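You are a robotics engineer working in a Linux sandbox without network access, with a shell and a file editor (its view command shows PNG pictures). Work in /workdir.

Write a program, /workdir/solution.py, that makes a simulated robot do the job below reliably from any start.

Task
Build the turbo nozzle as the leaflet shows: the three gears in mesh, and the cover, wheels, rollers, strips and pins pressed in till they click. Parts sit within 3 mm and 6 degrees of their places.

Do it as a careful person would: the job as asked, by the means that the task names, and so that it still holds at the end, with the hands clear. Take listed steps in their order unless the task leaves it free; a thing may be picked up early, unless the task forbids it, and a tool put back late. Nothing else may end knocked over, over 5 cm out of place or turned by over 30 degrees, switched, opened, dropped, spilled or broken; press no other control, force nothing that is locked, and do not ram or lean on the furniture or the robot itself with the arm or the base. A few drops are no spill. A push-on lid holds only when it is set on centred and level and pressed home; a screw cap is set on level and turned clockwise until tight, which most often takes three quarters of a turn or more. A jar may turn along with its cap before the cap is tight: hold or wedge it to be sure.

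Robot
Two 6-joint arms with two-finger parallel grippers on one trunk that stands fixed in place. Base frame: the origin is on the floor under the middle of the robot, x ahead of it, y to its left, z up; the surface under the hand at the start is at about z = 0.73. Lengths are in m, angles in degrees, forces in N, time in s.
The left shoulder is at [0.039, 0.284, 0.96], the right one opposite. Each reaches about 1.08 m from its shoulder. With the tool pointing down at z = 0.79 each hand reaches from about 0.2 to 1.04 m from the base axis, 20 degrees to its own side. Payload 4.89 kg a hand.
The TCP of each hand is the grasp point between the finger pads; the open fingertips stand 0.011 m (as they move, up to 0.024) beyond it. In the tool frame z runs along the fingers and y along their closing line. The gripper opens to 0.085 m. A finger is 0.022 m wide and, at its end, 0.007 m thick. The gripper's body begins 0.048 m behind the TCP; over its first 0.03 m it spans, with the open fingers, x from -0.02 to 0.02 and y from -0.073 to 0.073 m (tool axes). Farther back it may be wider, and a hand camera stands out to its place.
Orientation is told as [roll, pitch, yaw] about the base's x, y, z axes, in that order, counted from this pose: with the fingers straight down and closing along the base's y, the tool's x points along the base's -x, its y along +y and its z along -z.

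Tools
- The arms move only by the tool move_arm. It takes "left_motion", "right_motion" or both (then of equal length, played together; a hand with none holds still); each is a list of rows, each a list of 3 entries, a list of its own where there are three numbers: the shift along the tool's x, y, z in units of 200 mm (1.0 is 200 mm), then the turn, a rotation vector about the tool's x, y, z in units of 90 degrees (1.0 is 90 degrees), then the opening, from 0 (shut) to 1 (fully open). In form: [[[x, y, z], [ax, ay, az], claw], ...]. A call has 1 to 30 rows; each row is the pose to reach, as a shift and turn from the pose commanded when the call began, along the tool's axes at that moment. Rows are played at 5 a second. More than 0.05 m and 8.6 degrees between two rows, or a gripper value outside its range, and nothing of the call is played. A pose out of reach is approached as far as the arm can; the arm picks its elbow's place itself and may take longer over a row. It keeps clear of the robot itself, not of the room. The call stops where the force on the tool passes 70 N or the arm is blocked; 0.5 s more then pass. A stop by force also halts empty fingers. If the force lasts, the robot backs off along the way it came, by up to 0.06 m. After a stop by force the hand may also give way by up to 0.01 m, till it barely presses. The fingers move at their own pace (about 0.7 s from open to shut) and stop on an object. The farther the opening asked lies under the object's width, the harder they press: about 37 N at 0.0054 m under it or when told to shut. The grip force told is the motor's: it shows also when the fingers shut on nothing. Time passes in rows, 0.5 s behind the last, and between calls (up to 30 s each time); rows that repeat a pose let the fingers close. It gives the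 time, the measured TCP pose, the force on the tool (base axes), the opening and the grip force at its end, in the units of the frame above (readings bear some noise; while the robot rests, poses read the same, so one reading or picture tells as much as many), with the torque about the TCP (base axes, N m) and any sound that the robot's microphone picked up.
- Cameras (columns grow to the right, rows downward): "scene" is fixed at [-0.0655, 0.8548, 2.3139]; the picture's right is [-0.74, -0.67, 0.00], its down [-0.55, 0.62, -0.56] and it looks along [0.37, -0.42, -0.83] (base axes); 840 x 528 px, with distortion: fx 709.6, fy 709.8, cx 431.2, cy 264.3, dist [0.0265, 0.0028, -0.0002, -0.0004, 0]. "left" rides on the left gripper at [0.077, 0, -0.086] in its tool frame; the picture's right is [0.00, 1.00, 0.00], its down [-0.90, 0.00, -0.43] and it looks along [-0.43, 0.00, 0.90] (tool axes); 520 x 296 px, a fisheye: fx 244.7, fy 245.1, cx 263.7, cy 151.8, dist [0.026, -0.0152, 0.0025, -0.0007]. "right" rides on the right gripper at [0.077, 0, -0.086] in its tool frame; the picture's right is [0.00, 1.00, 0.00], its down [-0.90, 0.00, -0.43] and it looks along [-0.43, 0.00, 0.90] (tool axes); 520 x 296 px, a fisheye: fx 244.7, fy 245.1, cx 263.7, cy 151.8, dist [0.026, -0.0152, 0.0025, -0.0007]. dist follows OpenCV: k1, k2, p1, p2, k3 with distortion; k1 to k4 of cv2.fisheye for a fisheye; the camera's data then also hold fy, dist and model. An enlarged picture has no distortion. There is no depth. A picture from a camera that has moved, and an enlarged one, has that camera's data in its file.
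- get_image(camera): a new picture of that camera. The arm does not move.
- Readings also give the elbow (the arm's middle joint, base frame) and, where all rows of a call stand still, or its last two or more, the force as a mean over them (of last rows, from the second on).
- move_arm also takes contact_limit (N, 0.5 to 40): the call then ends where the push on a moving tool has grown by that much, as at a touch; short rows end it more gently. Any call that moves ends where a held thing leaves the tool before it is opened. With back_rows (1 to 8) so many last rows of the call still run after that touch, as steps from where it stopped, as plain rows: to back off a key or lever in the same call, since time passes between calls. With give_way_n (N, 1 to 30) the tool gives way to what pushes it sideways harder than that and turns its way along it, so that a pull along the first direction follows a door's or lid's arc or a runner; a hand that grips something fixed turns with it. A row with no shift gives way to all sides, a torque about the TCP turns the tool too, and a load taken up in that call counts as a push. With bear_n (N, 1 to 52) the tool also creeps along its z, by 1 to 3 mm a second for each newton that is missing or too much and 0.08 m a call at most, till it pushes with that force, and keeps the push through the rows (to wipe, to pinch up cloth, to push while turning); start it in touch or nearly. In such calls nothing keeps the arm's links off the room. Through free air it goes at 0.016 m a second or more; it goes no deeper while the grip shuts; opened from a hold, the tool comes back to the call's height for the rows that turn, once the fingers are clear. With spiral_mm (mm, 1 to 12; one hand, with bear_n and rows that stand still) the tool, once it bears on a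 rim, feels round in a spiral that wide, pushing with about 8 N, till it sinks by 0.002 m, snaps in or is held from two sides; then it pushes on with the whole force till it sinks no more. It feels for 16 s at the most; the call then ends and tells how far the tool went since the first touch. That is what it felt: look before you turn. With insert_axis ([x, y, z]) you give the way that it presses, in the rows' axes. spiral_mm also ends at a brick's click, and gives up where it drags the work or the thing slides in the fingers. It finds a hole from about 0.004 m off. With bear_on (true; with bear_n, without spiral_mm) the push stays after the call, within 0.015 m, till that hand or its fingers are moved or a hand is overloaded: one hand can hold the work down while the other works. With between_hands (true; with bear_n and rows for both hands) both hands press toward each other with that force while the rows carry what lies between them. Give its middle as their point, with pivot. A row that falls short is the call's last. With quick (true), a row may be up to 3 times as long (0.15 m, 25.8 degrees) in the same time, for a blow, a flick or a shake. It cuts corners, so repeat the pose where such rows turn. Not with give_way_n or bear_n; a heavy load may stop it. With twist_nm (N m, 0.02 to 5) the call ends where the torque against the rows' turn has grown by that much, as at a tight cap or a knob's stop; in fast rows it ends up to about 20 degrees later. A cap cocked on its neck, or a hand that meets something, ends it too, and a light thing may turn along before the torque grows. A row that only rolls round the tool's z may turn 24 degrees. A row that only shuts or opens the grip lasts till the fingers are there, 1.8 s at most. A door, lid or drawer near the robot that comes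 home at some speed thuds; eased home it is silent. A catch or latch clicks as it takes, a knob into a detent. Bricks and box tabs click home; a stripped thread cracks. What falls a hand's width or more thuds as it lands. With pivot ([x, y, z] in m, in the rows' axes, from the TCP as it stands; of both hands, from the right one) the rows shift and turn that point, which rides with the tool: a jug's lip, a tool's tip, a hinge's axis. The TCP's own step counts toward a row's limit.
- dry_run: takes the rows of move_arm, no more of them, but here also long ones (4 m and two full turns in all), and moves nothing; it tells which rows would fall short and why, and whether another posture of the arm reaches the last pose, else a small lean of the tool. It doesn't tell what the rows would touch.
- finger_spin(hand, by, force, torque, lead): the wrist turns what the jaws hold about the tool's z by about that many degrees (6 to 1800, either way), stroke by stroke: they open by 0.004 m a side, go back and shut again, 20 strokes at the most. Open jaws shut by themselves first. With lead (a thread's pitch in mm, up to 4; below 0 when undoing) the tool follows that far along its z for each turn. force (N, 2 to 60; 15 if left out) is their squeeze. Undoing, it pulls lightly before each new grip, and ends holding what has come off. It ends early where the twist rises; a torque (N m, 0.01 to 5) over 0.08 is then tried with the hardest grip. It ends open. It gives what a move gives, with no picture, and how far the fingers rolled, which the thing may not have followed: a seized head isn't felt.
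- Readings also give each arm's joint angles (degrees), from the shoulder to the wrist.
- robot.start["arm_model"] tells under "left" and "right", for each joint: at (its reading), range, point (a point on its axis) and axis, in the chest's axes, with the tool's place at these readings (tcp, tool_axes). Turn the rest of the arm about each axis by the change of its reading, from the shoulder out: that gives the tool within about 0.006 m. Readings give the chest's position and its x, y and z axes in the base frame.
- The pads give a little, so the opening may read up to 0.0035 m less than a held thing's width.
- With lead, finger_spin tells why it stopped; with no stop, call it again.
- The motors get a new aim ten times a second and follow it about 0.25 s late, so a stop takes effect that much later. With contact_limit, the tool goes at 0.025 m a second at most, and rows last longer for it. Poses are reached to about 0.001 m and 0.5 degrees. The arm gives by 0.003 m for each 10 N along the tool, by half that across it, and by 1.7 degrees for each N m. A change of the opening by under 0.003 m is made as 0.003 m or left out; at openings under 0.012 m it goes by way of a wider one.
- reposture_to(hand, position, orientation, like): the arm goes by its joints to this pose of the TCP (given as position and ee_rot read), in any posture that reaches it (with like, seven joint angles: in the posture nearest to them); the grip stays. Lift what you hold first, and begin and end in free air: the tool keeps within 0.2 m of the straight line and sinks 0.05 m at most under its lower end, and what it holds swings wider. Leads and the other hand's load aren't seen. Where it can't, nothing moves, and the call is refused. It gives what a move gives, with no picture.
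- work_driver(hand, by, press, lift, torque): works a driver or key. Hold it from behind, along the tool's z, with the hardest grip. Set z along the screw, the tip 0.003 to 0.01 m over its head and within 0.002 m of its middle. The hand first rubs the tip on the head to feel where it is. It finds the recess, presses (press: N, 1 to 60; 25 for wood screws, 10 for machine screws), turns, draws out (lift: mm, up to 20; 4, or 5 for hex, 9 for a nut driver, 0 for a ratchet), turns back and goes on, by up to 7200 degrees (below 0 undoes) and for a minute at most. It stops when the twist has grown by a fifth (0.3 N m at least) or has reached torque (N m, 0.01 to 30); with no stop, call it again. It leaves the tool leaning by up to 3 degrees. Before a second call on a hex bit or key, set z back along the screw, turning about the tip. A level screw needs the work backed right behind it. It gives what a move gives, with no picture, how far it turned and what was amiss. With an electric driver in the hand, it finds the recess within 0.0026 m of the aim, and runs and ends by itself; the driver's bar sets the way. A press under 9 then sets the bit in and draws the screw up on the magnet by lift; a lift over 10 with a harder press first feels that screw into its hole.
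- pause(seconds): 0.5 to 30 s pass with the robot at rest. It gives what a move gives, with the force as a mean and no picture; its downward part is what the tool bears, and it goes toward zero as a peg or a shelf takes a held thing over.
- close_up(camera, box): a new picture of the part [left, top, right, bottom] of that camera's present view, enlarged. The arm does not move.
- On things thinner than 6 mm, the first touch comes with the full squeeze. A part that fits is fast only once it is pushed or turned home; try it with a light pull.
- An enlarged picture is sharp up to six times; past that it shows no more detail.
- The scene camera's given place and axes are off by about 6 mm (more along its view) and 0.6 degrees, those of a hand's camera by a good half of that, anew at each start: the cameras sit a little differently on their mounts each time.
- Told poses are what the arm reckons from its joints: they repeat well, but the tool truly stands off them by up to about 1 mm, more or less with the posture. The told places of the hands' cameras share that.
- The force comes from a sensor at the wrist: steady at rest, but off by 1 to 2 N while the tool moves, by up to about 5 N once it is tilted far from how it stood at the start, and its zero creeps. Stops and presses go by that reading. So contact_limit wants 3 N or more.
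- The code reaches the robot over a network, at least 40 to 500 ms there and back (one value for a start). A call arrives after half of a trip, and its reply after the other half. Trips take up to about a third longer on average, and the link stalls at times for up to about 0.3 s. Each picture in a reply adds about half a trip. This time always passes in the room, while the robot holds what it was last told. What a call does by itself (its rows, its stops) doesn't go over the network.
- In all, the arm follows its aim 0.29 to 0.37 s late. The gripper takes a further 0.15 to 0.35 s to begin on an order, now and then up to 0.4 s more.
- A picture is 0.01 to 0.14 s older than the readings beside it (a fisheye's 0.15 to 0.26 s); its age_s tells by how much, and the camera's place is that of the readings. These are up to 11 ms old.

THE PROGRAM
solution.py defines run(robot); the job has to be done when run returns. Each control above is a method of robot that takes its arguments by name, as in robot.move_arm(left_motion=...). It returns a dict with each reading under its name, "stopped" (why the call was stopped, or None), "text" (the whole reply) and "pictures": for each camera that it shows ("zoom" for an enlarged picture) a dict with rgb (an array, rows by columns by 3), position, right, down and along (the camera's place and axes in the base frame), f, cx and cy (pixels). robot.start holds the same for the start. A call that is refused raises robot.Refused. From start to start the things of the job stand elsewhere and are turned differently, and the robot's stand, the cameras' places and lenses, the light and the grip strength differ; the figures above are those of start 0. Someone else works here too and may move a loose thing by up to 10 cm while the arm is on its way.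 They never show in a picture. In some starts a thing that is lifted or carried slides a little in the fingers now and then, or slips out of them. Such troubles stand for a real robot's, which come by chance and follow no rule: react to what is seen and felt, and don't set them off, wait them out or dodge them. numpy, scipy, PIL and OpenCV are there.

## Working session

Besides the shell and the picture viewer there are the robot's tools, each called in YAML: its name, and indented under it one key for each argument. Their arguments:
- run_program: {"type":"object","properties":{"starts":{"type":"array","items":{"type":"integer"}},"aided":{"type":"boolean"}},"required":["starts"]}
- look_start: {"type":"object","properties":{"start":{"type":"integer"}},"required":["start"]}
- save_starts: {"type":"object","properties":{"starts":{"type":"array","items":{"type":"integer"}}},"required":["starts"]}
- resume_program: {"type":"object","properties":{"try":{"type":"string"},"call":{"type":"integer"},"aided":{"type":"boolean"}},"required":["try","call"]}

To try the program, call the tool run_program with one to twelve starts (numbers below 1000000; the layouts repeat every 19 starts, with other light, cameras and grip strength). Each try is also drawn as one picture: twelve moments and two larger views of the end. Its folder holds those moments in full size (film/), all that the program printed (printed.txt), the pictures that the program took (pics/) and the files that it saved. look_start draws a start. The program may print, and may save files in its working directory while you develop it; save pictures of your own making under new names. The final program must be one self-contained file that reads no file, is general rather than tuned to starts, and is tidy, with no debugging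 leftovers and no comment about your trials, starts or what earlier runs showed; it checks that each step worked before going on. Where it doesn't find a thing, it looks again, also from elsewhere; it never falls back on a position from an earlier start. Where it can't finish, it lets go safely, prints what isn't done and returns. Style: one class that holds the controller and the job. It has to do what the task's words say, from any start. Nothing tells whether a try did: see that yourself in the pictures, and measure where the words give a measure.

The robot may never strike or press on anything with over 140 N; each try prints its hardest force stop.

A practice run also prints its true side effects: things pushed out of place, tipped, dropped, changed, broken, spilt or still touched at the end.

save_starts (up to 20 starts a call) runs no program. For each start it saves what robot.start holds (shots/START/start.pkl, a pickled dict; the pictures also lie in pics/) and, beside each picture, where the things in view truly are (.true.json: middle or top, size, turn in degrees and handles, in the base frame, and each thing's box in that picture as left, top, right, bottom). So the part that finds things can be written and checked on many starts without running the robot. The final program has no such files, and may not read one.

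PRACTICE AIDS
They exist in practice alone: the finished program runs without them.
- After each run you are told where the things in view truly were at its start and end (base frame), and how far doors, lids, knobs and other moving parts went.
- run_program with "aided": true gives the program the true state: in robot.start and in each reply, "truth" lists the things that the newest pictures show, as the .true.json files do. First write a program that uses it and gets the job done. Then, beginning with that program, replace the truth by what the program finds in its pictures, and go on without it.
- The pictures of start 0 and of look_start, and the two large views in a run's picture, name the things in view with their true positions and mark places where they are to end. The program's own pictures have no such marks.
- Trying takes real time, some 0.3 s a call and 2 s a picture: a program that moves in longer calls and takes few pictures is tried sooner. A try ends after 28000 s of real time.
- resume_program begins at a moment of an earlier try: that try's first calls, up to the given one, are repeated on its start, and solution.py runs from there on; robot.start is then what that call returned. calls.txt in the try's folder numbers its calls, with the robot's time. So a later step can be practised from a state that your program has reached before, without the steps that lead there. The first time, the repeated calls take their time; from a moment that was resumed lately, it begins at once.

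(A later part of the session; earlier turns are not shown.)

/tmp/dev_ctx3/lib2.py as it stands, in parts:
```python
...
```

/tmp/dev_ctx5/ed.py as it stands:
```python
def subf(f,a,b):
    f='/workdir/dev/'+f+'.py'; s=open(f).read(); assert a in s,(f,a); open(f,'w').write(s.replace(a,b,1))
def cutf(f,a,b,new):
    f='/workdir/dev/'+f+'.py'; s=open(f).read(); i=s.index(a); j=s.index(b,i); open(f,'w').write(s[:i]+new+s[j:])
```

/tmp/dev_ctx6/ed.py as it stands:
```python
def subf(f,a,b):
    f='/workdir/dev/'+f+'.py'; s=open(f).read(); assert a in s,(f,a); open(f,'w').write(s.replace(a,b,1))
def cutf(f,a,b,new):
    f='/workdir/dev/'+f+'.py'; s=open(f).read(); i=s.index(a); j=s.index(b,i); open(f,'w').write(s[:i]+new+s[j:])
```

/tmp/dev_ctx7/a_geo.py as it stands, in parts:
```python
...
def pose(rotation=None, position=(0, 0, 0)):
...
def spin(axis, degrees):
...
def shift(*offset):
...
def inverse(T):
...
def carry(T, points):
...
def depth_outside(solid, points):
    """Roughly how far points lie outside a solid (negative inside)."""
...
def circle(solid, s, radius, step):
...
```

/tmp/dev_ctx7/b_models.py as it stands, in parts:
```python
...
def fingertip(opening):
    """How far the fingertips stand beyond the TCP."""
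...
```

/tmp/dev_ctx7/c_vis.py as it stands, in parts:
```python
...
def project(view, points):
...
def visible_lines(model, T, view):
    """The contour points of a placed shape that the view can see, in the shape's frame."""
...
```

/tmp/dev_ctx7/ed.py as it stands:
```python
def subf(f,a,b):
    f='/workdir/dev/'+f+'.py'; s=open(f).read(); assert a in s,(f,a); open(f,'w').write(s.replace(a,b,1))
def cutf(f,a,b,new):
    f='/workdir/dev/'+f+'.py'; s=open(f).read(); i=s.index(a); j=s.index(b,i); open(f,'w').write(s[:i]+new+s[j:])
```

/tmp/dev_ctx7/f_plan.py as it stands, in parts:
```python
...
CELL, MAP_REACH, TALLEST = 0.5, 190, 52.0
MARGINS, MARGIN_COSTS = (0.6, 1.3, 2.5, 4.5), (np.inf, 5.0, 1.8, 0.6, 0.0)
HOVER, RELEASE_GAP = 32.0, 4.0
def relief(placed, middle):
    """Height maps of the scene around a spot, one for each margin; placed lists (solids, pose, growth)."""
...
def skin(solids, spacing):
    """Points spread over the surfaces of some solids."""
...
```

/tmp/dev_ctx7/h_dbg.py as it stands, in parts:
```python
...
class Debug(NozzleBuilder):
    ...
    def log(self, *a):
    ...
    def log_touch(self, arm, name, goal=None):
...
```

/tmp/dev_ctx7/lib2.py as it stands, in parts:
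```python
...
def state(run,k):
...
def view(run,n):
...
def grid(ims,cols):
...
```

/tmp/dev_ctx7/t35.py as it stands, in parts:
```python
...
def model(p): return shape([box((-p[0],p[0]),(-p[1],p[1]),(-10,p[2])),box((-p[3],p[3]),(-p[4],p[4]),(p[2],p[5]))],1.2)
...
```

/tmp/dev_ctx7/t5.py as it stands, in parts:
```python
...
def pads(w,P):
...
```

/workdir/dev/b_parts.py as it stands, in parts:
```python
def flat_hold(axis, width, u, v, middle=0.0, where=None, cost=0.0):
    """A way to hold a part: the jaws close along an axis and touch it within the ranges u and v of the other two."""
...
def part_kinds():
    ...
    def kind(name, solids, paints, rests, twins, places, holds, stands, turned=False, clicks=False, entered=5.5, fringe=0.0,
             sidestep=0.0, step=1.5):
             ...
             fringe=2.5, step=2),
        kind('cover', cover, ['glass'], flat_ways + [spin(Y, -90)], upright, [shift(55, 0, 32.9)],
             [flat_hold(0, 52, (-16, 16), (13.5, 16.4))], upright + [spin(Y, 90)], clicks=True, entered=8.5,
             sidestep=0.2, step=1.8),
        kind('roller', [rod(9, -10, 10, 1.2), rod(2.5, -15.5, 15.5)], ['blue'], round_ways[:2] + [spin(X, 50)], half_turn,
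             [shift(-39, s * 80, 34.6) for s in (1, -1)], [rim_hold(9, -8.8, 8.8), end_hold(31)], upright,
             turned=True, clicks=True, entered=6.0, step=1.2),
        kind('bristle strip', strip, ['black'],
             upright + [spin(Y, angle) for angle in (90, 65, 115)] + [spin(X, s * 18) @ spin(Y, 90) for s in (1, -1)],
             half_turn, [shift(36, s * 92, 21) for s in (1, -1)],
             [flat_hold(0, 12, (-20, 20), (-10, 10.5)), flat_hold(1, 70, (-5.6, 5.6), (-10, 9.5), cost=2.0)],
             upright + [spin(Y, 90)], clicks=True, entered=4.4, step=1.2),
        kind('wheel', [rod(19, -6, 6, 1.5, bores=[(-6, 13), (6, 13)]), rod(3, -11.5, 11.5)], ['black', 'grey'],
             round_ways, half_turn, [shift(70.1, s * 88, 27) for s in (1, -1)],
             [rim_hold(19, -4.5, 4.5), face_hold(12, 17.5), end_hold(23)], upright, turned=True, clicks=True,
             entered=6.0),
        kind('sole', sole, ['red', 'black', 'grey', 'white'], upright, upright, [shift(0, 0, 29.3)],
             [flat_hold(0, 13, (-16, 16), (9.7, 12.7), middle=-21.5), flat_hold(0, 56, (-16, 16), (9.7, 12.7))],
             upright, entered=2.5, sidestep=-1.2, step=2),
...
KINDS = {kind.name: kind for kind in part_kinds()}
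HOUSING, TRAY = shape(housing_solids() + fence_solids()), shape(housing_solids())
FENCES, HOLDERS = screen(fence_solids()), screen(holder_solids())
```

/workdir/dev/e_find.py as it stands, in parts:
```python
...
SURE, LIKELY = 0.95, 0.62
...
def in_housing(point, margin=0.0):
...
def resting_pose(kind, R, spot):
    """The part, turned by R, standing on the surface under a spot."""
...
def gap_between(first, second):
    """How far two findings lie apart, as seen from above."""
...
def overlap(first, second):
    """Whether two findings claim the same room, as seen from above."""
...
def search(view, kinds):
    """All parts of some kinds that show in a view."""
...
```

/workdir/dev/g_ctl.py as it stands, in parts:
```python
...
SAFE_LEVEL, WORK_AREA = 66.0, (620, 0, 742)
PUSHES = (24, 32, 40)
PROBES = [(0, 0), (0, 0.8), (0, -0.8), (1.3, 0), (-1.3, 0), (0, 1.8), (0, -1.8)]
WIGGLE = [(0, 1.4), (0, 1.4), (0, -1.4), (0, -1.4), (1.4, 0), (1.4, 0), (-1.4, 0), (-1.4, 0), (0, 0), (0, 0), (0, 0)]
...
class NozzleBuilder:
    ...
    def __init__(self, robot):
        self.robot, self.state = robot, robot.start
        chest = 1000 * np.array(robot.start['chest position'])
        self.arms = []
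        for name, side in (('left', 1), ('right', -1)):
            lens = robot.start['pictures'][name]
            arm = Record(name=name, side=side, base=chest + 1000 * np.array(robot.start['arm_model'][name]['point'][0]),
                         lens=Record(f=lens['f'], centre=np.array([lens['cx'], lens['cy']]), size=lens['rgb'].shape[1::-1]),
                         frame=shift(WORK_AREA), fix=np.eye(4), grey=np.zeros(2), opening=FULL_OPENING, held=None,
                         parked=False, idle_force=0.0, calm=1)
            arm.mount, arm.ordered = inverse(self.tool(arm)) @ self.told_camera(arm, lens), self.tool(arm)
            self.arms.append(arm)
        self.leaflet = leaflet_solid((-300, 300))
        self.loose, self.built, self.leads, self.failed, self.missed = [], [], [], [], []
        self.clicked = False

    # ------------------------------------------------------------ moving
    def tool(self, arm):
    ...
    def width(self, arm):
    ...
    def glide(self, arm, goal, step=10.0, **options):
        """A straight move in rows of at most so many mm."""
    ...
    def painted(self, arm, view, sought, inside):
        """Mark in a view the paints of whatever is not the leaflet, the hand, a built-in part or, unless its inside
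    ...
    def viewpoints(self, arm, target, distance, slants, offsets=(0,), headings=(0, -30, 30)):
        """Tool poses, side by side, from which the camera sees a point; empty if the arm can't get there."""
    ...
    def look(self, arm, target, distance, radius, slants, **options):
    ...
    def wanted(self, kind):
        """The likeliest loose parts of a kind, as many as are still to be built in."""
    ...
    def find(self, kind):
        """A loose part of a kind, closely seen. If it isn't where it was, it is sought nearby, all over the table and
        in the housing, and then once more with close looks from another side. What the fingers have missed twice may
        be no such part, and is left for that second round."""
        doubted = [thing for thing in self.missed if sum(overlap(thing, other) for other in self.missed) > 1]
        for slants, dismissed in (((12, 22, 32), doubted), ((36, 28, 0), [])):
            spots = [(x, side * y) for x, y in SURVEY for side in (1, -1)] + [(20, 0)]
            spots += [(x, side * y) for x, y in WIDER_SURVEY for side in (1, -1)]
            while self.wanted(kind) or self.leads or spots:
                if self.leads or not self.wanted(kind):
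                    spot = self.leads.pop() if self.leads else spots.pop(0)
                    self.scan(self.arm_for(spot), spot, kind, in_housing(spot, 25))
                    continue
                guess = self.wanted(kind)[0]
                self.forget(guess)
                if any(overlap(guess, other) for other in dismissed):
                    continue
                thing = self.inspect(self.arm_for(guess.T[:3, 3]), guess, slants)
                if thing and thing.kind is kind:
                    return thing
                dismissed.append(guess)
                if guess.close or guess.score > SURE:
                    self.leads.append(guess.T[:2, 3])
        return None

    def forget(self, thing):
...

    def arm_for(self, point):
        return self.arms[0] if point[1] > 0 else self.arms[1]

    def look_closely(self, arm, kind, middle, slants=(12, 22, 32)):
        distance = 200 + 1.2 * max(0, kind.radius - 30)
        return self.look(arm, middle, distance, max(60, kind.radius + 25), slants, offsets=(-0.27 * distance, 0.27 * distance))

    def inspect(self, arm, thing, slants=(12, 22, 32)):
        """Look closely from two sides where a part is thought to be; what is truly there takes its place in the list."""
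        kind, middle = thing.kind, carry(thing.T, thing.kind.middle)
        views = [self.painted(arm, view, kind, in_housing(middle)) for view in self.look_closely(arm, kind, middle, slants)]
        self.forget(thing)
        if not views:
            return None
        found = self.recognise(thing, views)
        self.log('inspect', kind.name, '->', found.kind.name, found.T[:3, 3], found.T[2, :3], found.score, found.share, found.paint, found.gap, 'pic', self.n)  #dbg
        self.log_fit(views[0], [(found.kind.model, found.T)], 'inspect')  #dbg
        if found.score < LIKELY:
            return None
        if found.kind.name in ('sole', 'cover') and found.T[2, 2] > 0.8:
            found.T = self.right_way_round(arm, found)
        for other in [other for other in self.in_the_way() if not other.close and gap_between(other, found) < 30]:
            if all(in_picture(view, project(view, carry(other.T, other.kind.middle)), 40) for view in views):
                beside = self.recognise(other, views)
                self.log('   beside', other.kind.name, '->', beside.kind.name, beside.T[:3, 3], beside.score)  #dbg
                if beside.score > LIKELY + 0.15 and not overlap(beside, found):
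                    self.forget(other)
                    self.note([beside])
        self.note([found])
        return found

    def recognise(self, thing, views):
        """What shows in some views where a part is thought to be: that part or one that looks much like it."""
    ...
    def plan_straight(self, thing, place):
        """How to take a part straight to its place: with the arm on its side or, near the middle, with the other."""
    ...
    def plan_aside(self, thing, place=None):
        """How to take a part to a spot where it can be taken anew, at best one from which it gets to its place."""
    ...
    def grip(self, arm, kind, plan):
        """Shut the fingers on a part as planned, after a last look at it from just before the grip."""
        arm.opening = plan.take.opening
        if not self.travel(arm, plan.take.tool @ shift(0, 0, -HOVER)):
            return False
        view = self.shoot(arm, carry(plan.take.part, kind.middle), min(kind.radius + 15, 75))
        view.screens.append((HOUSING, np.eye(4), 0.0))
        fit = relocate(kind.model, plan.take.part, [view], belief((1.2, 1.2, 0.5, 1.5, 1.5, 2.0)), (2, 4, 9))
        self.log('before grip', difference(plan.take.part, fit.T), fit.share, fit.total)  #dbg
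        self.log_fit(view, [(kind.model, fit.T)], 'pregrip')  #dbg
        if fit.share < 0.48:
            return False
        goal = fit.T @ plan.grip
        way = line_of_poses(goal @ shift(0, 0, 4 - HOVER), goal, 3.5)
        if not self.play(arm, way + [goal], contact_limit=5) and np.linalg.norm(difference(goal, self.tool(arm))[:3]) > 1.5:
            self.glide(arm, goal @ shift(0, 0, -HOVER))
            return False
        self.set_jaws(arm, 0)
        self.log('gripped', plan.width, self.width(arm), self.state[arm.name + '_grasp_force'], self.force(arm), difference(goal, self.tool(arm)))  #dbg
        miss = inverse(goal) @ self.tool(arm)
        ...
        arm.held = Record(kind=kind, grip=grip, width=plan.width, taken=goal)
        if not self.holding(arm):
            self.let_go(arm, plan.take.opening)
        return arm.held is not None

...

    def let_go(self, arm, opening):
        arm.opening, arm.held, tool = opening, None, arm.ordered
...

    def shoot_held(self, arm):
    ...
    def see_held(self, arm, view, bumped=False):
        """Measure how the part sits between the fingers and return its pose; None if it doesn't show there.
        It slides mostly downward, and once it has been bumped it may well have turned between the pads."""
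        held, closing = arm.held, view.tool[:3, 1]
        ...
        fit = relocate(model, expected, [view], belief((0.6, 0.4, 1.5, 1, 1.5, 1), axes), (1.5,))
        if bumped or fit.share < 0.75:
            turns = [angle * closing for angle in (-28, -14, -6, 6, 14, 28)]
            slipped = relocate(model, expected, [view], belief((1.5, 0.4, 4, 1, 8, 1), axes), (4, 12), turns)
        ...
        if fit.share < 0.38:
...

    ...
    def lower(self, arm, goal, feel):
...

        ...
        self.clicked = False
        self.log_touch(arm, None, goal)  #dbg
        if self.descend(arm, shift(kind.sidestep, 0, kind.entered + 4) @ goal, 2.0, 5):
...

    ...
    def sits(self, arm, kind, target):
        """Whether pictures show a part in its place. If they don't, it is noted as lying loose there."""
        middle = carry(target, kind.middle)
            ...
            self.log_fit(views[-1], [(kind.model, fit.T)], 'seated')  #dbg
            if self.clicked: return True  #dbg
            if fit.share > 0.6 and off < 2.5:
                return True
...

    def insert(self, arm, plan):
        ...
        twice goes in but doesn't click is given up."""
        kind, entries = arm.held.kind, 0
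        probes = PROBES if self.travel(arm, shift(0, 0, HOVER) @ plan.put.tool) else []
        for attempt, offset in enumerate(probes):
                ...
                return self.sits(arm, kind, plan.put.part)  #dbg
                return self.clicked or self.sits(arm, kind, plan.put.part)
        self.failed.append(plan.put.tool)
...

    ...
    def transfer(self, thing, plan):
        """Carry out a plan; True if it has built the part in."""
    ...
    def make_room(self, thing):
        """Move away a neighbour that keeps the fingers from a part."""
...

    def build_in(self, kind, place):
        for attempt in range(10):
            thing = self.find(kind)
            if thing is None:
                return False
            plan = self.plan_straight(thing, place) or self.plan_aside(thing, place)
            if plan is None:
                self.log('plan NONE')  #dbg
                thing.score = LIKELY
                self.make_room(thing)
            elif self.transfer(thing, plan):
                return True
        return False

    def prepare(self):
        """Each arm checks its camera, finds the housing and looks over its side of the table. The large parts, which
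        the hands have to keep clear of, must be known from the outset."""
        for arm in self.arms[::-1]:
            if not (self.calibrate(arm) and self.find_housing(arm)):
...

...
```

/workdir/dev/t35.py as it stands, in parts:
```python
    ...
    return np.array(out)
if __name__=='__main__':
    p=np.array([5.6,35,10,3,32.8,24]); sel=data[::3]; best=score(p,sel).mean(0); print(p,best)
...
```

View /workdir/pics/m.png

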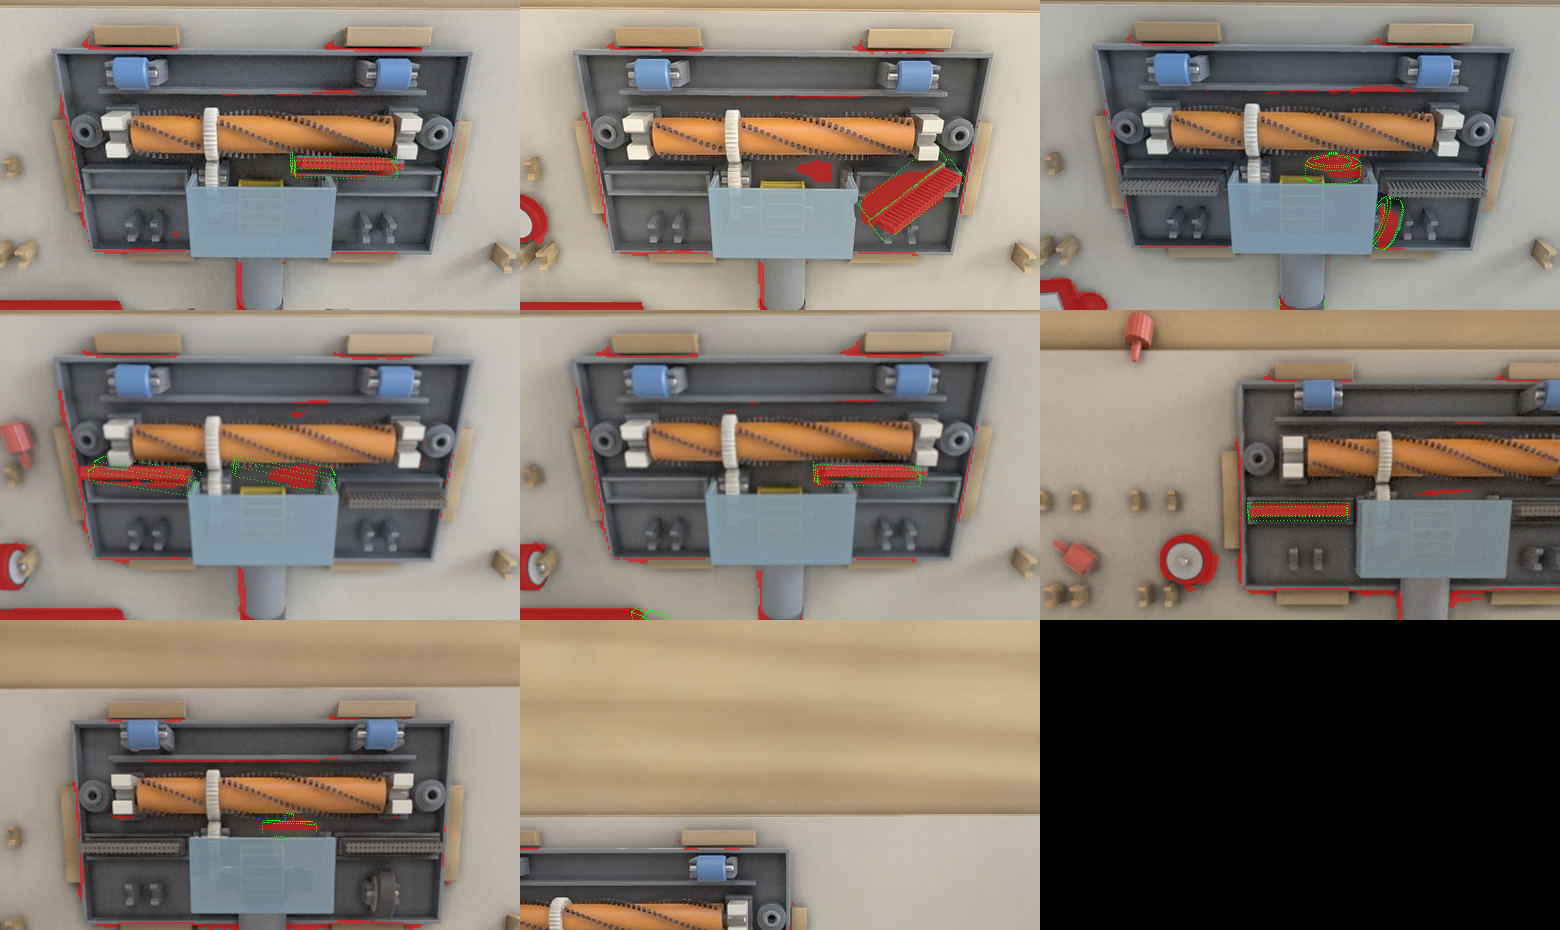

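```bash
cd /workdir; export OMP_NUM_THREADS=1 OPENBLAS_NUM_THREADS=1; python3 - <<'EOF'
exec(open('/workdir/dev/ed.py').read())
subf('b_parts',"[flat_hold(0, 12, (-20, 20), (-10, 10.5)), flat_hold(1, 70, (-5.6, 5.6), (-10, 9.5), cost=2.0)],",
"""[flat_hold(0, 12, (-20, 20), (-10, 10.5)), flat_hold(1, 70, (-5.6, 5.6), (-10, 9.5), cost=2.0),
              flat_hold(0, 6.4, (-20, 20), (10, 24), cost=9.0)],""")
EOF
cat > dev/t45.py <<'EOF'
exec(open('/workdir/dev/lib2.py').read())
C=[('021_start58',8,106,'bristle strip',(17.4,56.2,36,22)),('021_start59',8,84,'bristle strip',(33.9,84,47.4,40)),('021_start60',10,117,'wheel',(67.4,62.6,22.3,132)),('021_start68',10,129,'wheel',(69.6,61.1,22.2,28)),('021_start70',9,108,'bristle strip',(19.5,-84.9,34,19)),('021_start73',8,115,'bristle strip',(17.8,60.2,36.9,21))]
ims=[]
for run,k,n,name,tr in C:
    b=state(run,k); v=view(run,n); kind=KINDS[name]; arm=Record(grey=v.d['grey']); b.missed=[]
    b.built=[Record(kind=KINDS[a],T=T) for a,T in v.d['built']]
    F=search(b.painted(arm,v,kind,True),[kind]); g=min(F,key=lambda t:np.linalg.norm(t.T[:2,3]-tr[:2]))
    vs=[b.painted(arm,view(run,m),kind,True) for m in (n-1,n+1)]
    t=b.recognise(g,vs); mid=carry(t.T,kind.middle)
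    print(run,name,'%.2f'%g.score,'->','%.2f %.2f %.2f'%(t.score,t.share,t.paint),mid,'truth',tr,'up',t.T[2,:3])
    b.loose=[t]; place=kind.places[sum(x.kind is kind for x in b.built)]
    p=b.plan_straight(t,place) or b.plan_aside(t,place)
    print('     plan',p and (p.final,round(p.cost,1),p.width,carry(p.grip,Z*fingertip(p.width)),p.take.tool[:3,2]))
    for w in vs:
        im=(255*(w.rgb[:,:,::-1]/255.)**0.6).astype(np.uint8); im=cv2.resize(im,None,fx=3,fy=3)
        for q in project(w,carry(t.T,visible_lines(kind.model,t.T,w)[0])): cv2.circle(im,tuple(np.rint(q*3+1).astype(int)),1,(0,255,0),-1)
        c=np.clip(np.rint(project(w,mid)*3).astype(int),195,1560-195); ims.append(im[c[1]-195:c[1]+195,c[0]-195:c[0]+195])
cv2.imwrite('pics/m.png',grid(ims,4))
for run,k,ns,name,spot in [('028_start177',11,(141,142),'wheel',(18.5,-84.7,34)),('028_start177',11,(149,150),'wheel',(49,102,31)),('028_start156',9,(98,99),'bristle strip',(-36,54,31)),('028_start156',9,(106,107),'bristle strip',(-24,-99,18)),('028_start147',9,(95,96),'bristle strip',(-38,101,31))]:
    b=state(run,k); kind=KINDS[name]; vs=[view(run,m) for m in ns]; arm=Record(grey=vs[0].d['grey'])
    vs=[b.painted(arm,w,kind,True) for w in vs]; t=b.recognise(Record(kind=kind,T=shift(spot)),vs); print(run,ns,'%.2f %.2f %.2f'%(t.score,t.share,t.paint),t.T[:3,3])
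EOF
python3 dev/t45.py
```

```text
021_start58 bristle strip 0.89 -> 1.04 0.71 0.64 [18.89 68.56 32.53] truth (17.4, 56.2, 36, 22) up [0.29 0.01 0.96]
     plan (False, np.float64(14.5), np.float64(6.4), array([ 0.  , -0.66, 22.01]), array([ 0.29, -0.12, -0.95]))
021_start59 bristle strip 1.08 -> 0.81 0.50 0.62 [37.01 86.99 38.7 ] truth (33.9, 84, 47.4, 40) up [-0.83  0.09  0.55]
     plan (False, np.float64(5.6), np.float64(70.0), array([-1.77,  0.  ,  4.74]), array([-0.48, -0.46, -0.75]))
021_start60 wheel 0.93 -> 0.74 0.63 0.38 [67.19 62.69 21.9 ] truth (67.4, 62.6, 22.3, 132) up [0.   0.01 1.  ]
     plan None
021_start68 wheel 0.72 -> 0.60 0.39 0.44 [19.62  6.74 35.42] truth (69.6, 61.1, 22.2, 28) up [ 0.   -0.02  1.  ]
     plan None
021_start70 bristle strip 0.79 -> 0.91 0.57 0.69 [ 17.37 -84.77  34.31] truth (19.5, -84.9, 34, 19) up [-0.01  0.04  1.  ]
     plan (True, np.float64(9.3), np.float64(6.4), array([ 0.,  0., 16.]), array([-0.01,  0.04, -1.  ]))
021_start73 bristle strip 0.91 -> 0.89 0.60 0.60 [12.15 61.43 44.16] truth (17.8, 60.2, 36.9, 21) up [-0.09 -0.01  1.  ]
     plan (True, np.float64(3.2), np.float64(12.0), array([ 0.  , -3.79,  6.08]), array([-0.09, -0.14, -0.99]))
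028_start177 (141, 142) 0.26 0.58 0.09 [ 18.62 -87.14  37.95]
028_start177 (149, 150) -0.02 0.26 0.11 [ 40.01 103.09  32.91]
028_start156 (98, 99) 0.04 0.31 0.12 [-24.73  61.49  40.6 ]
028_start156 (106, 107) 0.34 0.71 0.07 [-14.21 -70.21  15.89]
028_start147 (95, 96) 0.06 0.28 0.15 [-47.54  86.21  41.62]
```

View /workdir/pics/m.png

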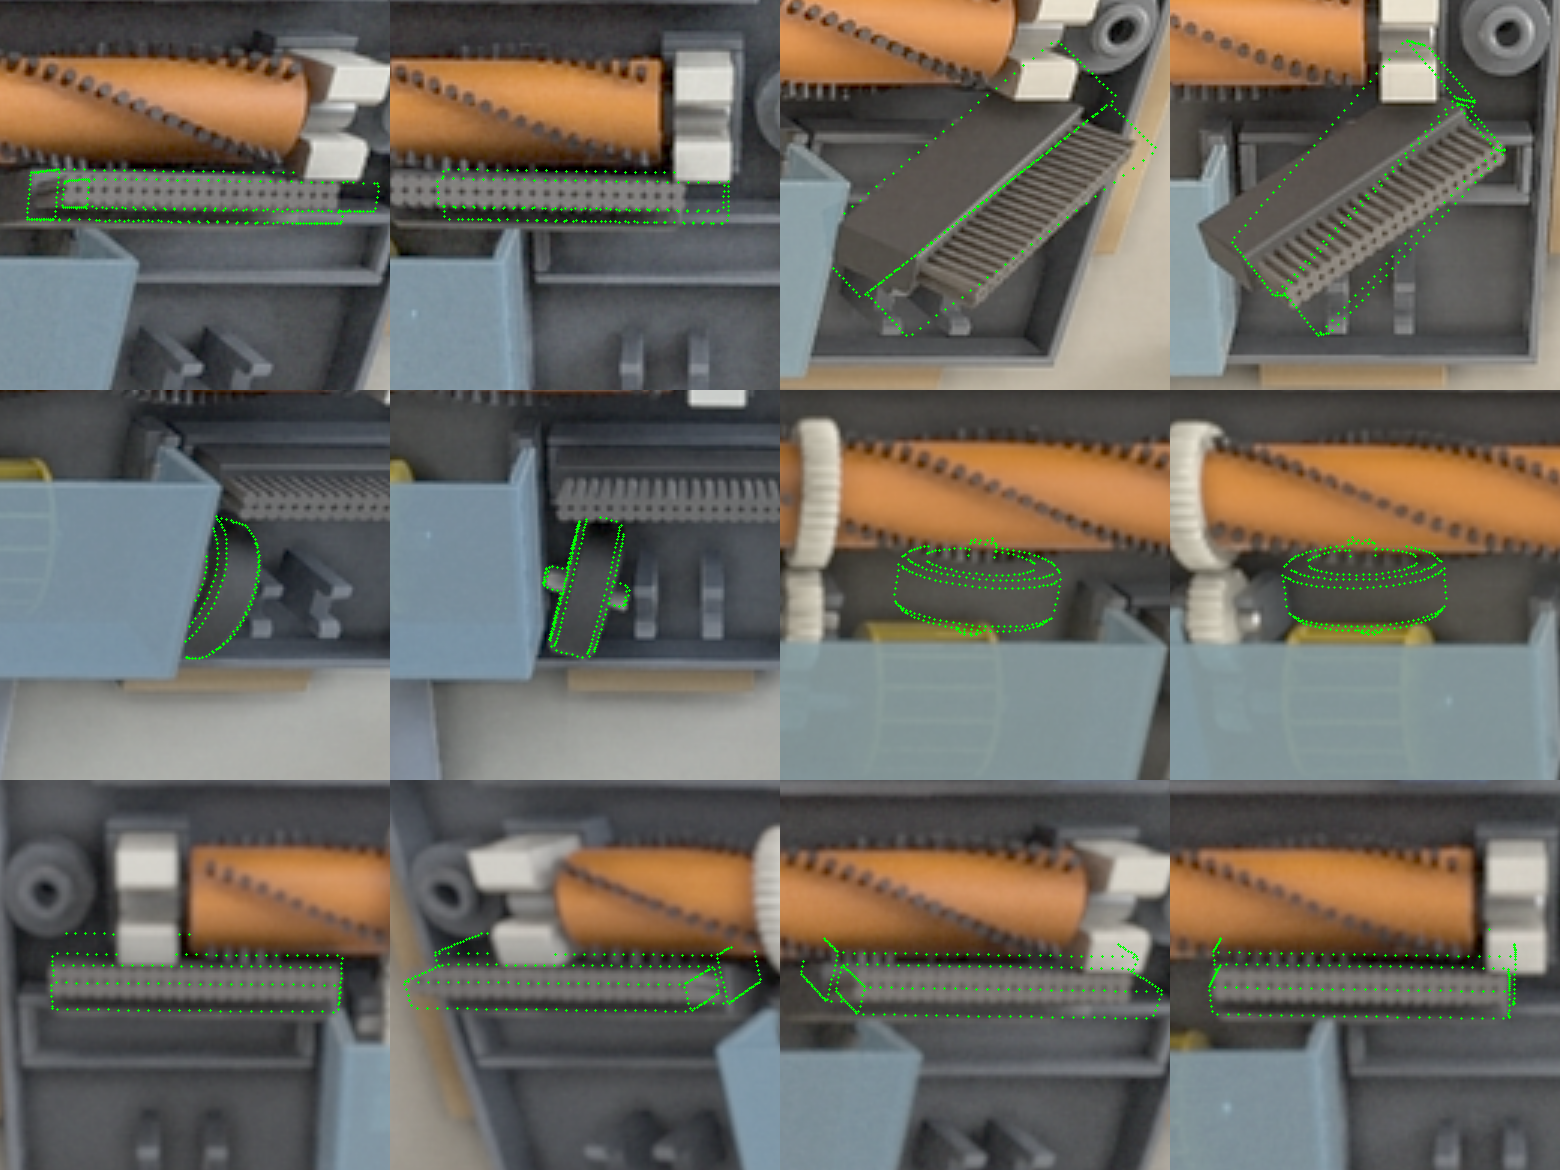

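```bash
cd /workdir; export OMP_NUM_THREADS=1 OPENBLAS_NUM_THREADS=1; cat > /tmp/e2.py <<'EOF'
exec(open('/workdir/dev/ed.py').read())
subf('b_parts',"for angle in (90, 65, 115)]","for angle in (90, 65, 115, 30)]")
cutf('g_ctl',"    def look_closely(","    def inspect(",'''    def look_closely(self, arm, kind, middle, slants=(12, 22, 32)):
        """Views of a part from two sides; among the housing's long ribs it takes a third, from aslant."""
        distance, radius = 200 + 1.2 * max(0, kind.radius - 30), max(60, kind.radius + 25)
        views = self.look(arm, middle, distance, radius, slants, offsets=(-0.27 * distance, 0.27 * distance))
        if in_housing(middle):
            views += self.look(arm, middle, distance, radius, (38, 46) if slants[0] < 25 else (5, 12))
        return views

''')
subf('g_ctl','''What the fingers have missed twice may
        be no such part, and is left for that second round."""
        doubted = [thing for thing in self.missed if sum(overlap(thing, other) for other in self.missed) > 1]''',
'''An unclear finding that the fingers
        twice couldn't take may be no such part, and is left for that second round."""
        doubted = [thing for thing in self.missed if thing.score < SURE and self.misses(thing) > 1]''')
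subf('g_ctl',"    def arm_for(self, point):","""    def misses(self, thing):
        return sum(overlap(thing, other) for other in self.missed)

    def arm_for(self, point):""")
subf('g_ctl',"self.tool(arm))[:3]) > 1.5:\n            self.glide(arm, goal @ shift(0, 0, -HOVER))","self.tool(arm))[:3]) > 2.2:\n            self.glide(arm, goal @ shift(0, 0, -HOVER))")
cutf('g_ctl',"        if not self.holding(arm):\n            self.let_go(arm, plan.take.opening)","    def let_go(",'''        if not (self.holding(arm) and -4.0 < self.width(arm) - plan.width < 2.0):
            self.let_go(arm, plan.take.opening)
        return arm.held is not None

    def lift(self, arm):
        lifted = self.glide(arm, shift(0, 0, 18) @ self.tool(arm), 5.0) and self.holding(arm)
        return lifted and self.see_held(arm, self.shoot_held(arm)) is not None

    def holding(self, arm):
        return arm.held is not None and self.width(arm) > 2.0

''')
subf('g_ctl',"        if bumped or fit.share < 0.75:\n","""        if abs(view.opening - held.width) > 4:
            held.width, bumped = view.opening, True
        if bumped or fit.share < 0.75:
""")
subf('g_ctl',"It slides mostly downward, and once it has been bumped it may well have turned between the pads.","It slides mostly downward; after a bump, or if the jaws have shut further, it has likely slid or turned.")
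subf('g_ctl','''"""Whether pictures show a part in its place. If they don't, it is noted as lying loose there."""''',
'''"""Whether pictures show a part in its place. If they don't, or it has yet to click, it is noted as loose there."""''')
subf('g_ctl',"if fit.share > 0.6 and off < 2.5:","if fit.share > 0.6 and off < 2.5 and not kind.clicks:")
subf('g_ctl',"return self.clicked or self.sits(arm, kind, plan.put.part)","return kind.clicks and self.clicked or self.sits(arm, kind, plan.put.part)")
subf('g_ctl',"            if self.clicked: return True  #dbg","            if self.clicked and kind.clicks: return True  #dbg")
subf('g_ctl',"        self.clicked = False\n        self.log_touch(arm, None, goal)","        self.log_touch(arm, None, goal)")
subf('g_ctl',"        kind, entries = arm.held.kind, 0\n","        kind, entries, self.clicked = arm.held.kind, 0, False\n")
cutf('g_ctl',"    def build_in(","    def prepare(",'''    def build_in(self, kind, place):
        """Find a part and bring it to its place, by way of a free spot if need be; True once it is built in."""
        for _ in range(12):
            thing = self.find(kind)
            if thing is None:
                return False
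            plan = self.plan_straight(thing, place) or self.plan_aside(thing, place)
            if plan is None: self.log('plan NONE')  #dbg
            if (plan is None or plan.cost > AWKWARD or self.misses(thing)) and self.make_room(thing):
                continue
            if plan is None:
                thing.score = LIKELY
                self.missed.append(thing)
            elif self.transfer(thing, plan):
                return True
        return False

''')
subf('g_ctl',"PUSHES = (24, 32, 40)\n","PUSHES, AWKWARD = (24, 32, 40), 30.0\n")
EOF
python3 /tmp/e2.py; python3 dev/build.py; grep -h " seated" runs/02[078]*/log.txt | grep -vc clicked; for f in runs/02[078]*/log.txt; do awk -v f=$f '/=== step/{s=$4} / seated/{ if (!/clicked/ && (s>=5 && s!=12)) print f,s,$0; if (/clicked/ && (s<5||s==12)) print "CL",f,s }' $f; done | cut -c1-150 | head
```

```text
1980 lines
219
```

```bash
cd /workdir; export OMP_NUM_THREADS=1; cat > dev/t46.py <<'EOF'
import json,glob,numpy as np,cv2,collections
P=collections.defaultdict(list); H=[]
for s in range(100,119):
    L=json.load(open(glob.glob(f'shots/{s}/pics/*scene*.true.json')[0])); L=L if isinstance(L,list) else L['things']
    h=[t for t in L if 'housing' in t['name']][0]; o=1000*np.array(h['centre'])-(48,0,0); H.append(o[:2].round().tolist())
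    for t in L:
        if t is not h and 'centre' in t: P[t['name']].append(np.r_[1000*np.array(t['centre'])[:2]-o[:2],t.get('tilt',0)])
print(H)
im=np.full((1200,620,3),255,np.uint8); q=lambda p:(int(p[0]+280),int(600-p[1]))
cv2.rectangle(im,q((-76,400)),q((222,-400)),(0,0,0)); cv2.rectangle(im,q((-52,136)),q((94,-136)),(0,0,0))
for n,v in P.items():
    v=np.array(v); print(n,len(v),v[:,:2].min(0).round(),v[:,:2].max(0).round(),'tilts',sorted(collections.Counter((v[:,2]/5).round().astype(int)*5).items()).__repr__().replace('np.int64',''))
    c={'block':'B','roll':'O','gear':'g','turbine':'T','sole':'S','wheel':'W','roller':'r','strip':'s','pin':'p','cover':'C'}.get(n.split()[-1],'?')
    for p in v: cv2.putText(im,c,(q(p)[0]-5,q(p)[1]+5),0,0.5,tuple(int(x) for x in np.random.default_rng(ord(c)).integers(0,200,3)),2)
cv2.imwrite('pics/m.png',cv2.rotate(im,cv2.ROTATE_90_COUNTERCLOCKWISE))
EOF
python3 dev/t46.py
```

```text
[[641.0, 40.0], [641.0, -60.0], [591.0, 40.0], [691.0, -60.0], [591.0, 40.0], [591.0, 40.0], [641.0, 90.0], [541.0, 40.0], [591.0, 90.0], [591.0, -10.0], [591.0, -60.0], [541.0, -60.0], [691.0, -60.0], [691.0, -60.0], [591.0, 40.0], [591.0, -10.0], [541.0, -60.0], [541.0, -60.0], [541.0, -10.0]]
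white bearing block 38 [-121.  172.] [ 51. 440.] tilts [((0), 28), ((90), 10)]
brush roll 19 [119. 263.] [360. 403.] tilts [((0), 10), ((10), 5), ((15), 1), ((105), 1), ((120), 1), ((170), 1)]
idler gear 19 [-134.   38.] [239. 512.] tilts [((10), 14), ((25), 1), ((40), 1), ((60), 1), ((90), 1), ((120), 1)]
yellow turbine 19 [ 19. -35.] [204. 220.] tilts [((0), 12), ((10), 1), ((20), 6)]
nozzle sole 19 [ 170. -310.] [ 179. -235.] tilts [((0), 19)]
large rear wheel 37 [ -93. -420.] [208.  -9.] tilts [((0), 8), ((60), 1), ((90), 27), ((100), 1)]
small blue roller 38 [-117. -491.] [212.  99.] tilts [((0), 12), ((10), 21), ((35), 1), ((55), 1), ((80), 1), ((170), 2)]
bristle strip 38 [-175. -428.] [150. -51.] tilts [((0), 2), ((65), 1), ((70), 1), ((80), 4), ((90), 25), ((100), 2), ((105), 1), ((110), 1), ((125), 1)]
red lock pin 38 [-112. -484.] [ 267. -128.] tilts [((0), 1), ((90), 34), ((110), 1), ((180), 2)]
clear turbine cover 19 [-108.  181.] [ 21. 385.] tilts [((0), 9), ((5), 1), ((10), 8), ((15), 1)]
beige job board 1 [74.  0.] [74.  0.] tilts [((0), 1)]
```

View /workdir/pics/m.png

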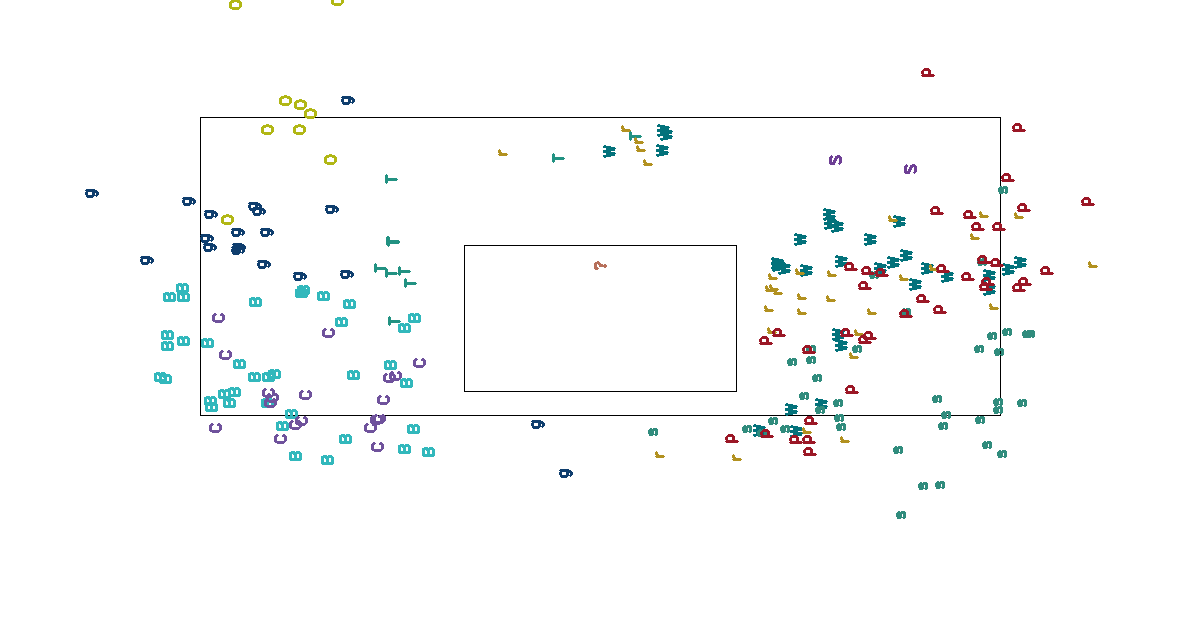

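```bash
cd /workdir; export OMP_NUM_THREADS=1 OPENBLAS_NUM_THREADS=1; cat > dev/syn.py <<'EOF'
exec(open('/workdir/dev/lib2.py').read())
from scipy.optimize import minimize
import collections
NAMES={'block':'bearing block','roll':'brush roll','gear':'idler gear','turbine':'turbine','sole':'sole','wheel':'wheel','roller':'roller','strip':'bristle strip','pin':'lock pin','cover':'cover'}
SPOTS=collections.defaultdict(list)
for s in range(100,119):
    L=json.load(open(glob.glob(f'/workdir/shots/{s}/pics/*scene*.true.json')[0])); L=L if isinstance(L,list) else L['things']
    h=[t for t in L if 'housing' in t['name']][0]; o=1000*np.array(h['centre'])-(48,0,0)
    for t in L:
        if t['name'].split()[-1] in NAMES: SPOTS[NAMES[t['name'].split()[-1]]].append(1000*np.array(t['centre'])[:2]-o[:2])
SKIN={k:skin(v.model.solids,2.5) for k,v in KINDS.items()}
def vol(k):
    g=np.random.default_rng(0).uniform(k.model.corners.min(0),k.model.corners.max(0),(20000,3))
    return g[np.min([depth_outside(s,g) for s in k.model.solids],0)<0].mean(0)
COM={k:vol(v) for k,v in KINDS.items()}
RESTS={'bearing block':[np.eye(3)]*5+[spin(X,90),spin(Y,90),spin(X,90)],'idler gear':[np.eye(3),np.eye(3),spin(X,60)],'turbine':[np.eye(3),spin(X,20)],'brush roll':[np.eye(3)],
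 'cover':[np.eye(3)],'roller':[np.eye(3)]*5+[spin(X,55)],'bristle strip':[spin(Y,90)]*9+[np.eye(3)],'wheel':[np.eye(3)]*3+[spin(X,70)],'sole':[np.eye(3)],'lock pin':[np.eye(3)]*8+[spin(X,22),spin(X,-90)]}
def heightmap(placed,middle):
    global MARGINS
    old=MARGINS; MARGINS=(0.0,)
    try: return relief(placed,middle)
    finally: MARGINS=old
def settle(kind,R,xy,g):
    P=SKIN[kind.name]-COM[kind.name]
    def h(a):
        W=P@(spin(np.r_[a,0],1)@R).T; c=np.clip(((W[:,:2]+xy-g.corner)/CELL).astype(int),0,g.size-1)
        return (g.maps[0][c[:,0]*g.size+c[:,1]]-W[:,2]).max()
    r=minimize(h,[0,0],method='Nelder-Mead',options=dict(initial_simplex=[[0,0],[4,0],[0,4]],maxfev=120))
    R=spin(np.r_[r.x,0],1)@R
    return pose(R,np.r_[xy,r.fun]-R@COM[kind.name]),np.hypot(*r.x)
def layout(rng,leaflet):
    things=[]; static=[(HOUSING.solids,np.eye(4),0.0),(HOLDERS.solids,np.eye(4),0.0)]
    for kind in sorted(KINDS.values(),key=lambda k:-k.radius):
        for _ in kind.places:
            for tries in range(200):
                xy=SPOTS[kind.name][rng.integers(len(SPOTS[kind.name]))]+rng.normal(0,25 if kind.name!='sole' else 6,2)
                yaw=rng.uniform(0,360) if kind.name!='sole' else rng.normal(0,4)
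                R=spin(Z,yaw)@RESTS[kind.name][rng.integers(len(RESTS[kind.name]))]
                T=resting_pose(kind,R,np.r_[xy,0]); W=carry(T,SKIN[kind.name][::2])
                others=static+[(t.kind.model.solids,t.T,0) for t in things]+[([leaflet],np.eye(4),0)]
                def free(W):
                    for solids,U,_ in others:
                        V=carry(inverse(U),W); lo,hi=V.min(0),V.max(0)
                        for s in solids:
                            if np.all(s.corners.min(0)<hi) and np.all(s.corners.max(0)>lo) and depth_outside(s,V).min()<0: return False
                    return True
                if in_housing(xy,5) or not free(W): continue
                T,ang=settle(kind,R,xy,heightmap([],np.r_[xy,0]))
                if ang<35 and free(carry(T,SKIN[kind.name][::2])): break
            things.append(Record(kind=kind,T=T,score=1.2,close=False))
    return things
class Sim(NozzleBuilder):
    def log(self,*a): pass
    def find(self,kind):
        for t in self.wanted(kind):
            if self.inspect(self.arm_for(t.T[:3,3]),t): return t
        self.ev+='?'
    def inspect(self,arm,thing,slants=None):
        kind=thing.kind; d=200+1.2*max(0,kind.radius-30)
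        if not any(self.viewpoints(arm,carry(thing.T,kind.middle),d,s,offsets=(-.27*d,.27*d)) for s in ((12,22,32),(36,28,0))): return None
        thing.close,thing.score=True,1.2
        for o in self.loose:
            if gap_between(o,thing)<30: o.close=True
        return thing
    def make_room(self,thing):
        r=super().make_room(thing); self.ev+='R' if r else 'r'; return r
    def transfer(self,thing,plan):
        self.ev+=('F' if plan.final else 'v')+('%.0f'%plan.cost if plan.cost>14 else '')
        if plan.final: self.forget(thing)
        else: thing.T=plan.put.part
        return plan.final
def make(seed):
    rng=np.random.default_rng(seed); b0=state('028_start112',0); b=Sim.__new__(Sim); b.__dict__.update({k:v for k,v in b0.__dict__.items() if k not in('log','log_fit')})
    o=(rng.choice([541,591,641,691]),rng.choice([-60,-10,40,90]),743)
    for a in b.arms: a.frame=shift(o); a.opening=40
    b.loose=layout(rng,b.leaflet); b.missed=[]; b.origin=o; return b
def play(b,upto=99):
    out=[]
    for k,(kind,place) in enumerate([(kind,p) for kind in KINDS.values() for p in kind.places]):
        if k>=upto: break
        b.ev=''; ok=b.build_in(kind,place)
        if b.ev not in('F','vF'): out.append('%d:%s'%(k,b.ev))
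        if not ok:
            t=b.wanted(kind)[0]; out.append('**FAIL %s %s up %s**'%(kind.name,t.T[:3,3].round(),t.T[2,:3].round(2))); b.forget(t)
        b.built.append(Record(kind=kind,T=place)); b.failed,b.missed=[],[]
    return out
if __name__=='__main__':
    for seed in range(int(sys.argv[1]),int(sys.argv[2])):
        t0=time.time(); b=make(seed); print(seed,b.origin[:2].__repr__().replace('np.int64',''),*play(b),'%.0fs'%(time.time()-t0),flush=True)
EOF
(timeout 560 python3 dev/syn.py 0 40 > /tmp/syn0.txt 2>&1 &); timeout 560 python3 dev/syn.py 100 140 > /tmp/syn1.txt 2>&1; cat /tmp/syn0.txt /tmp/syn1.txt
```

```text
0 ((691), (40)) 35s
1 ((591), (40)) 9:vRv27vF 32s
2 ((691), (-10)) 21s
3 ((691), (-60)) 13s
4 ((641), (90)) 0:vRF 8:v25vF 35s
5 ((641), (90)) 26s
6 ((591), (40)) 18s
7 ((691), (40)) 21s
8 ((641), (-10)) 8:v25vF 24s
9 ((591), (90)) 6:vRvF 9:v25vF 41s
10 ((691), (90)) 31s
11 ((541), (-60)) 15s
12 ((641), (-10)) 10s
13 ((691), (90)) 23s
14 ((541), (90)) 9:v26vF 17s
15 ((691), (40)) 8:v25vF 26s
16 ((641), (40)) 24s
17 ((641), (90)) 24s
18 ((691), (-10)) 4:? **FAIL brush roll [405. 342.   2.] up [-0.19 -0.04  0.98]** 8:v26vF 29s
19 ((641), (-10)) 29s
20 ((691), (-10)) 22s
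21 ((591), (90)) 21s
100 ((691), (90)) 27s
101 ((591), (90)) 8:vv26vF 31s
102 ((591), (-60)) 8:v24vF 16s
103 ((641), (-10)) 7:vRF 43s
104 ((641), (90)) 14s
105 ((591), (40)) 8:v25vF 24s
106 ((641), (90)) 19s
107 ((541), (40)) 9:v24vF 20s
108 ((541), (90)) 37s
```

```bash
cd /workdir; export OMP_NUM_THREADS=1 OPENBLAS_NUM_THREADS=1; (timeout 1500 python3 dev/syn.py 22 100 > /tmp/syn0.txt 2>&1 &); cat > /tmp/s109.py <<'EOF'
__name__='x'
exec(open('/workdir/dev/syn.py').read())
t0=time.time(); b=make(109); print('made',time.time()-t0,b.origin,flush=True)
for k,(kind,place) in enumerate([(kind,p) for kind in KINDS.values() for p in kind.places]):
    t=b.wanted(kind)[0]; print(k,kind.name,t.T[:3,3],t.T[2,:3],[(o.kind.name,round(gap_between(o,t))) for o in b.loose if o is not t and gap_between(o,t)<30],flush=True)
    b.ev=''; t0=time.time(); ok=b.build_in(kind,place); print('   ',ok,b.ev,round(time.time()-t0),flush=True); b.built.append(Record(kind=kind,T=place)); b.missed=[]
EOF
timeout 550 python3 /tmp/s109.py
```

```text
made 0.22637939453125 (np.int64(641), np.int64(40), 743)
0 bearing block [-44.98 346.86  16.  ] [0. 0. 1.] [('cover', 4), ('bearing block', 27)]
    True F 1
1 bearing block [-94.01 370.91   4.  ] [0. 0. 1.] []
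    True F 0
2 idler gear [119.02 318.41  11.16] [-0.2  -0.    0.98] [('brush roll', 24)]
    True F 1
3 turbine [ 43.64 210.89  18.62] [-0.2  -0.    0.98] []
    True F 1
4 brush roll [215.97 339.    10.97] [-0.2   0.    0.98] []
    True F 2
5 cover [-61.02 280.39  15.4 ] [0. 0. 1.] []
    True F 1
6 roller [  42.06 -198.37    7.83] [-0.2   0.    0.98] [('wheel', 19)]
    False vRrrrrrrrrrrr 368
7 roller [  42.06 -198.37    7.83] [-0.2   0.    0.98] []
```

```bash
cd /workdir; export OMP_NUM_THREADS=1 OPENBLAS_NUM_THREADS=1; pkill -f syn.py; python3 - <<'EOF'
s=open('/workdir/dev/syn.py').read()
s=s.replace("        self.ev+='?'\n","        self.ev+='?'\n").replace("    def find(self,kind):\n        for t in self.wanted(kind):\n","    def find(self,kind):\n        for t in self.wanted(kind):\n            if self.misses(t): continue\n")
open('/workdir/dev/syn.py','w').write(s)
EOF
cat /tmp/syn0.txt; (timeout 2300 python3 dev/syn.py 30 100 > /tmp/syn0.txt 2>&1 &); (timeout 2300 python3 dev/syn.py 110 200 > /tmp/syn1.txt 2>&1 &) ; sleep 570
```

```text
22 ((691), (-10)) 9:v24vF 36s
23 ((541), (40)) 14s
24 ((591), (-10)) 9:v24vF 25s
25 ((641), (-60)) 27s
26 ((691), (-10)) 20s
27 ((541), (40)) 15s
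28 ((641), (90)) 18s
29 ((691), (-60)) 8:vRrv35vF 43s
30 ((541), (-60)) 20s
31 ((641), (90)) 7:vRvF 8:v25vF 58s
32 ((691), (-60)) 8:v24vF 9:v25vF 32s
33 ((691), (-10)) 7:v16F 46s
34 ((541), (-60)) 8:v24vF 9:v15F 32s
35 ((541), (-10)) 8:v25v24vF 9:v26vF 34s
36 ((591), (-60)) 22s
37 ((541), (40)) 9:v24vF 21s
38 ((541), (-10)) 15s
39 ((691), (40)) 9:v25vF 30s
40 ((641), (40)) 11s
```

```bash
sleep 575
```

```text
(no output)
```

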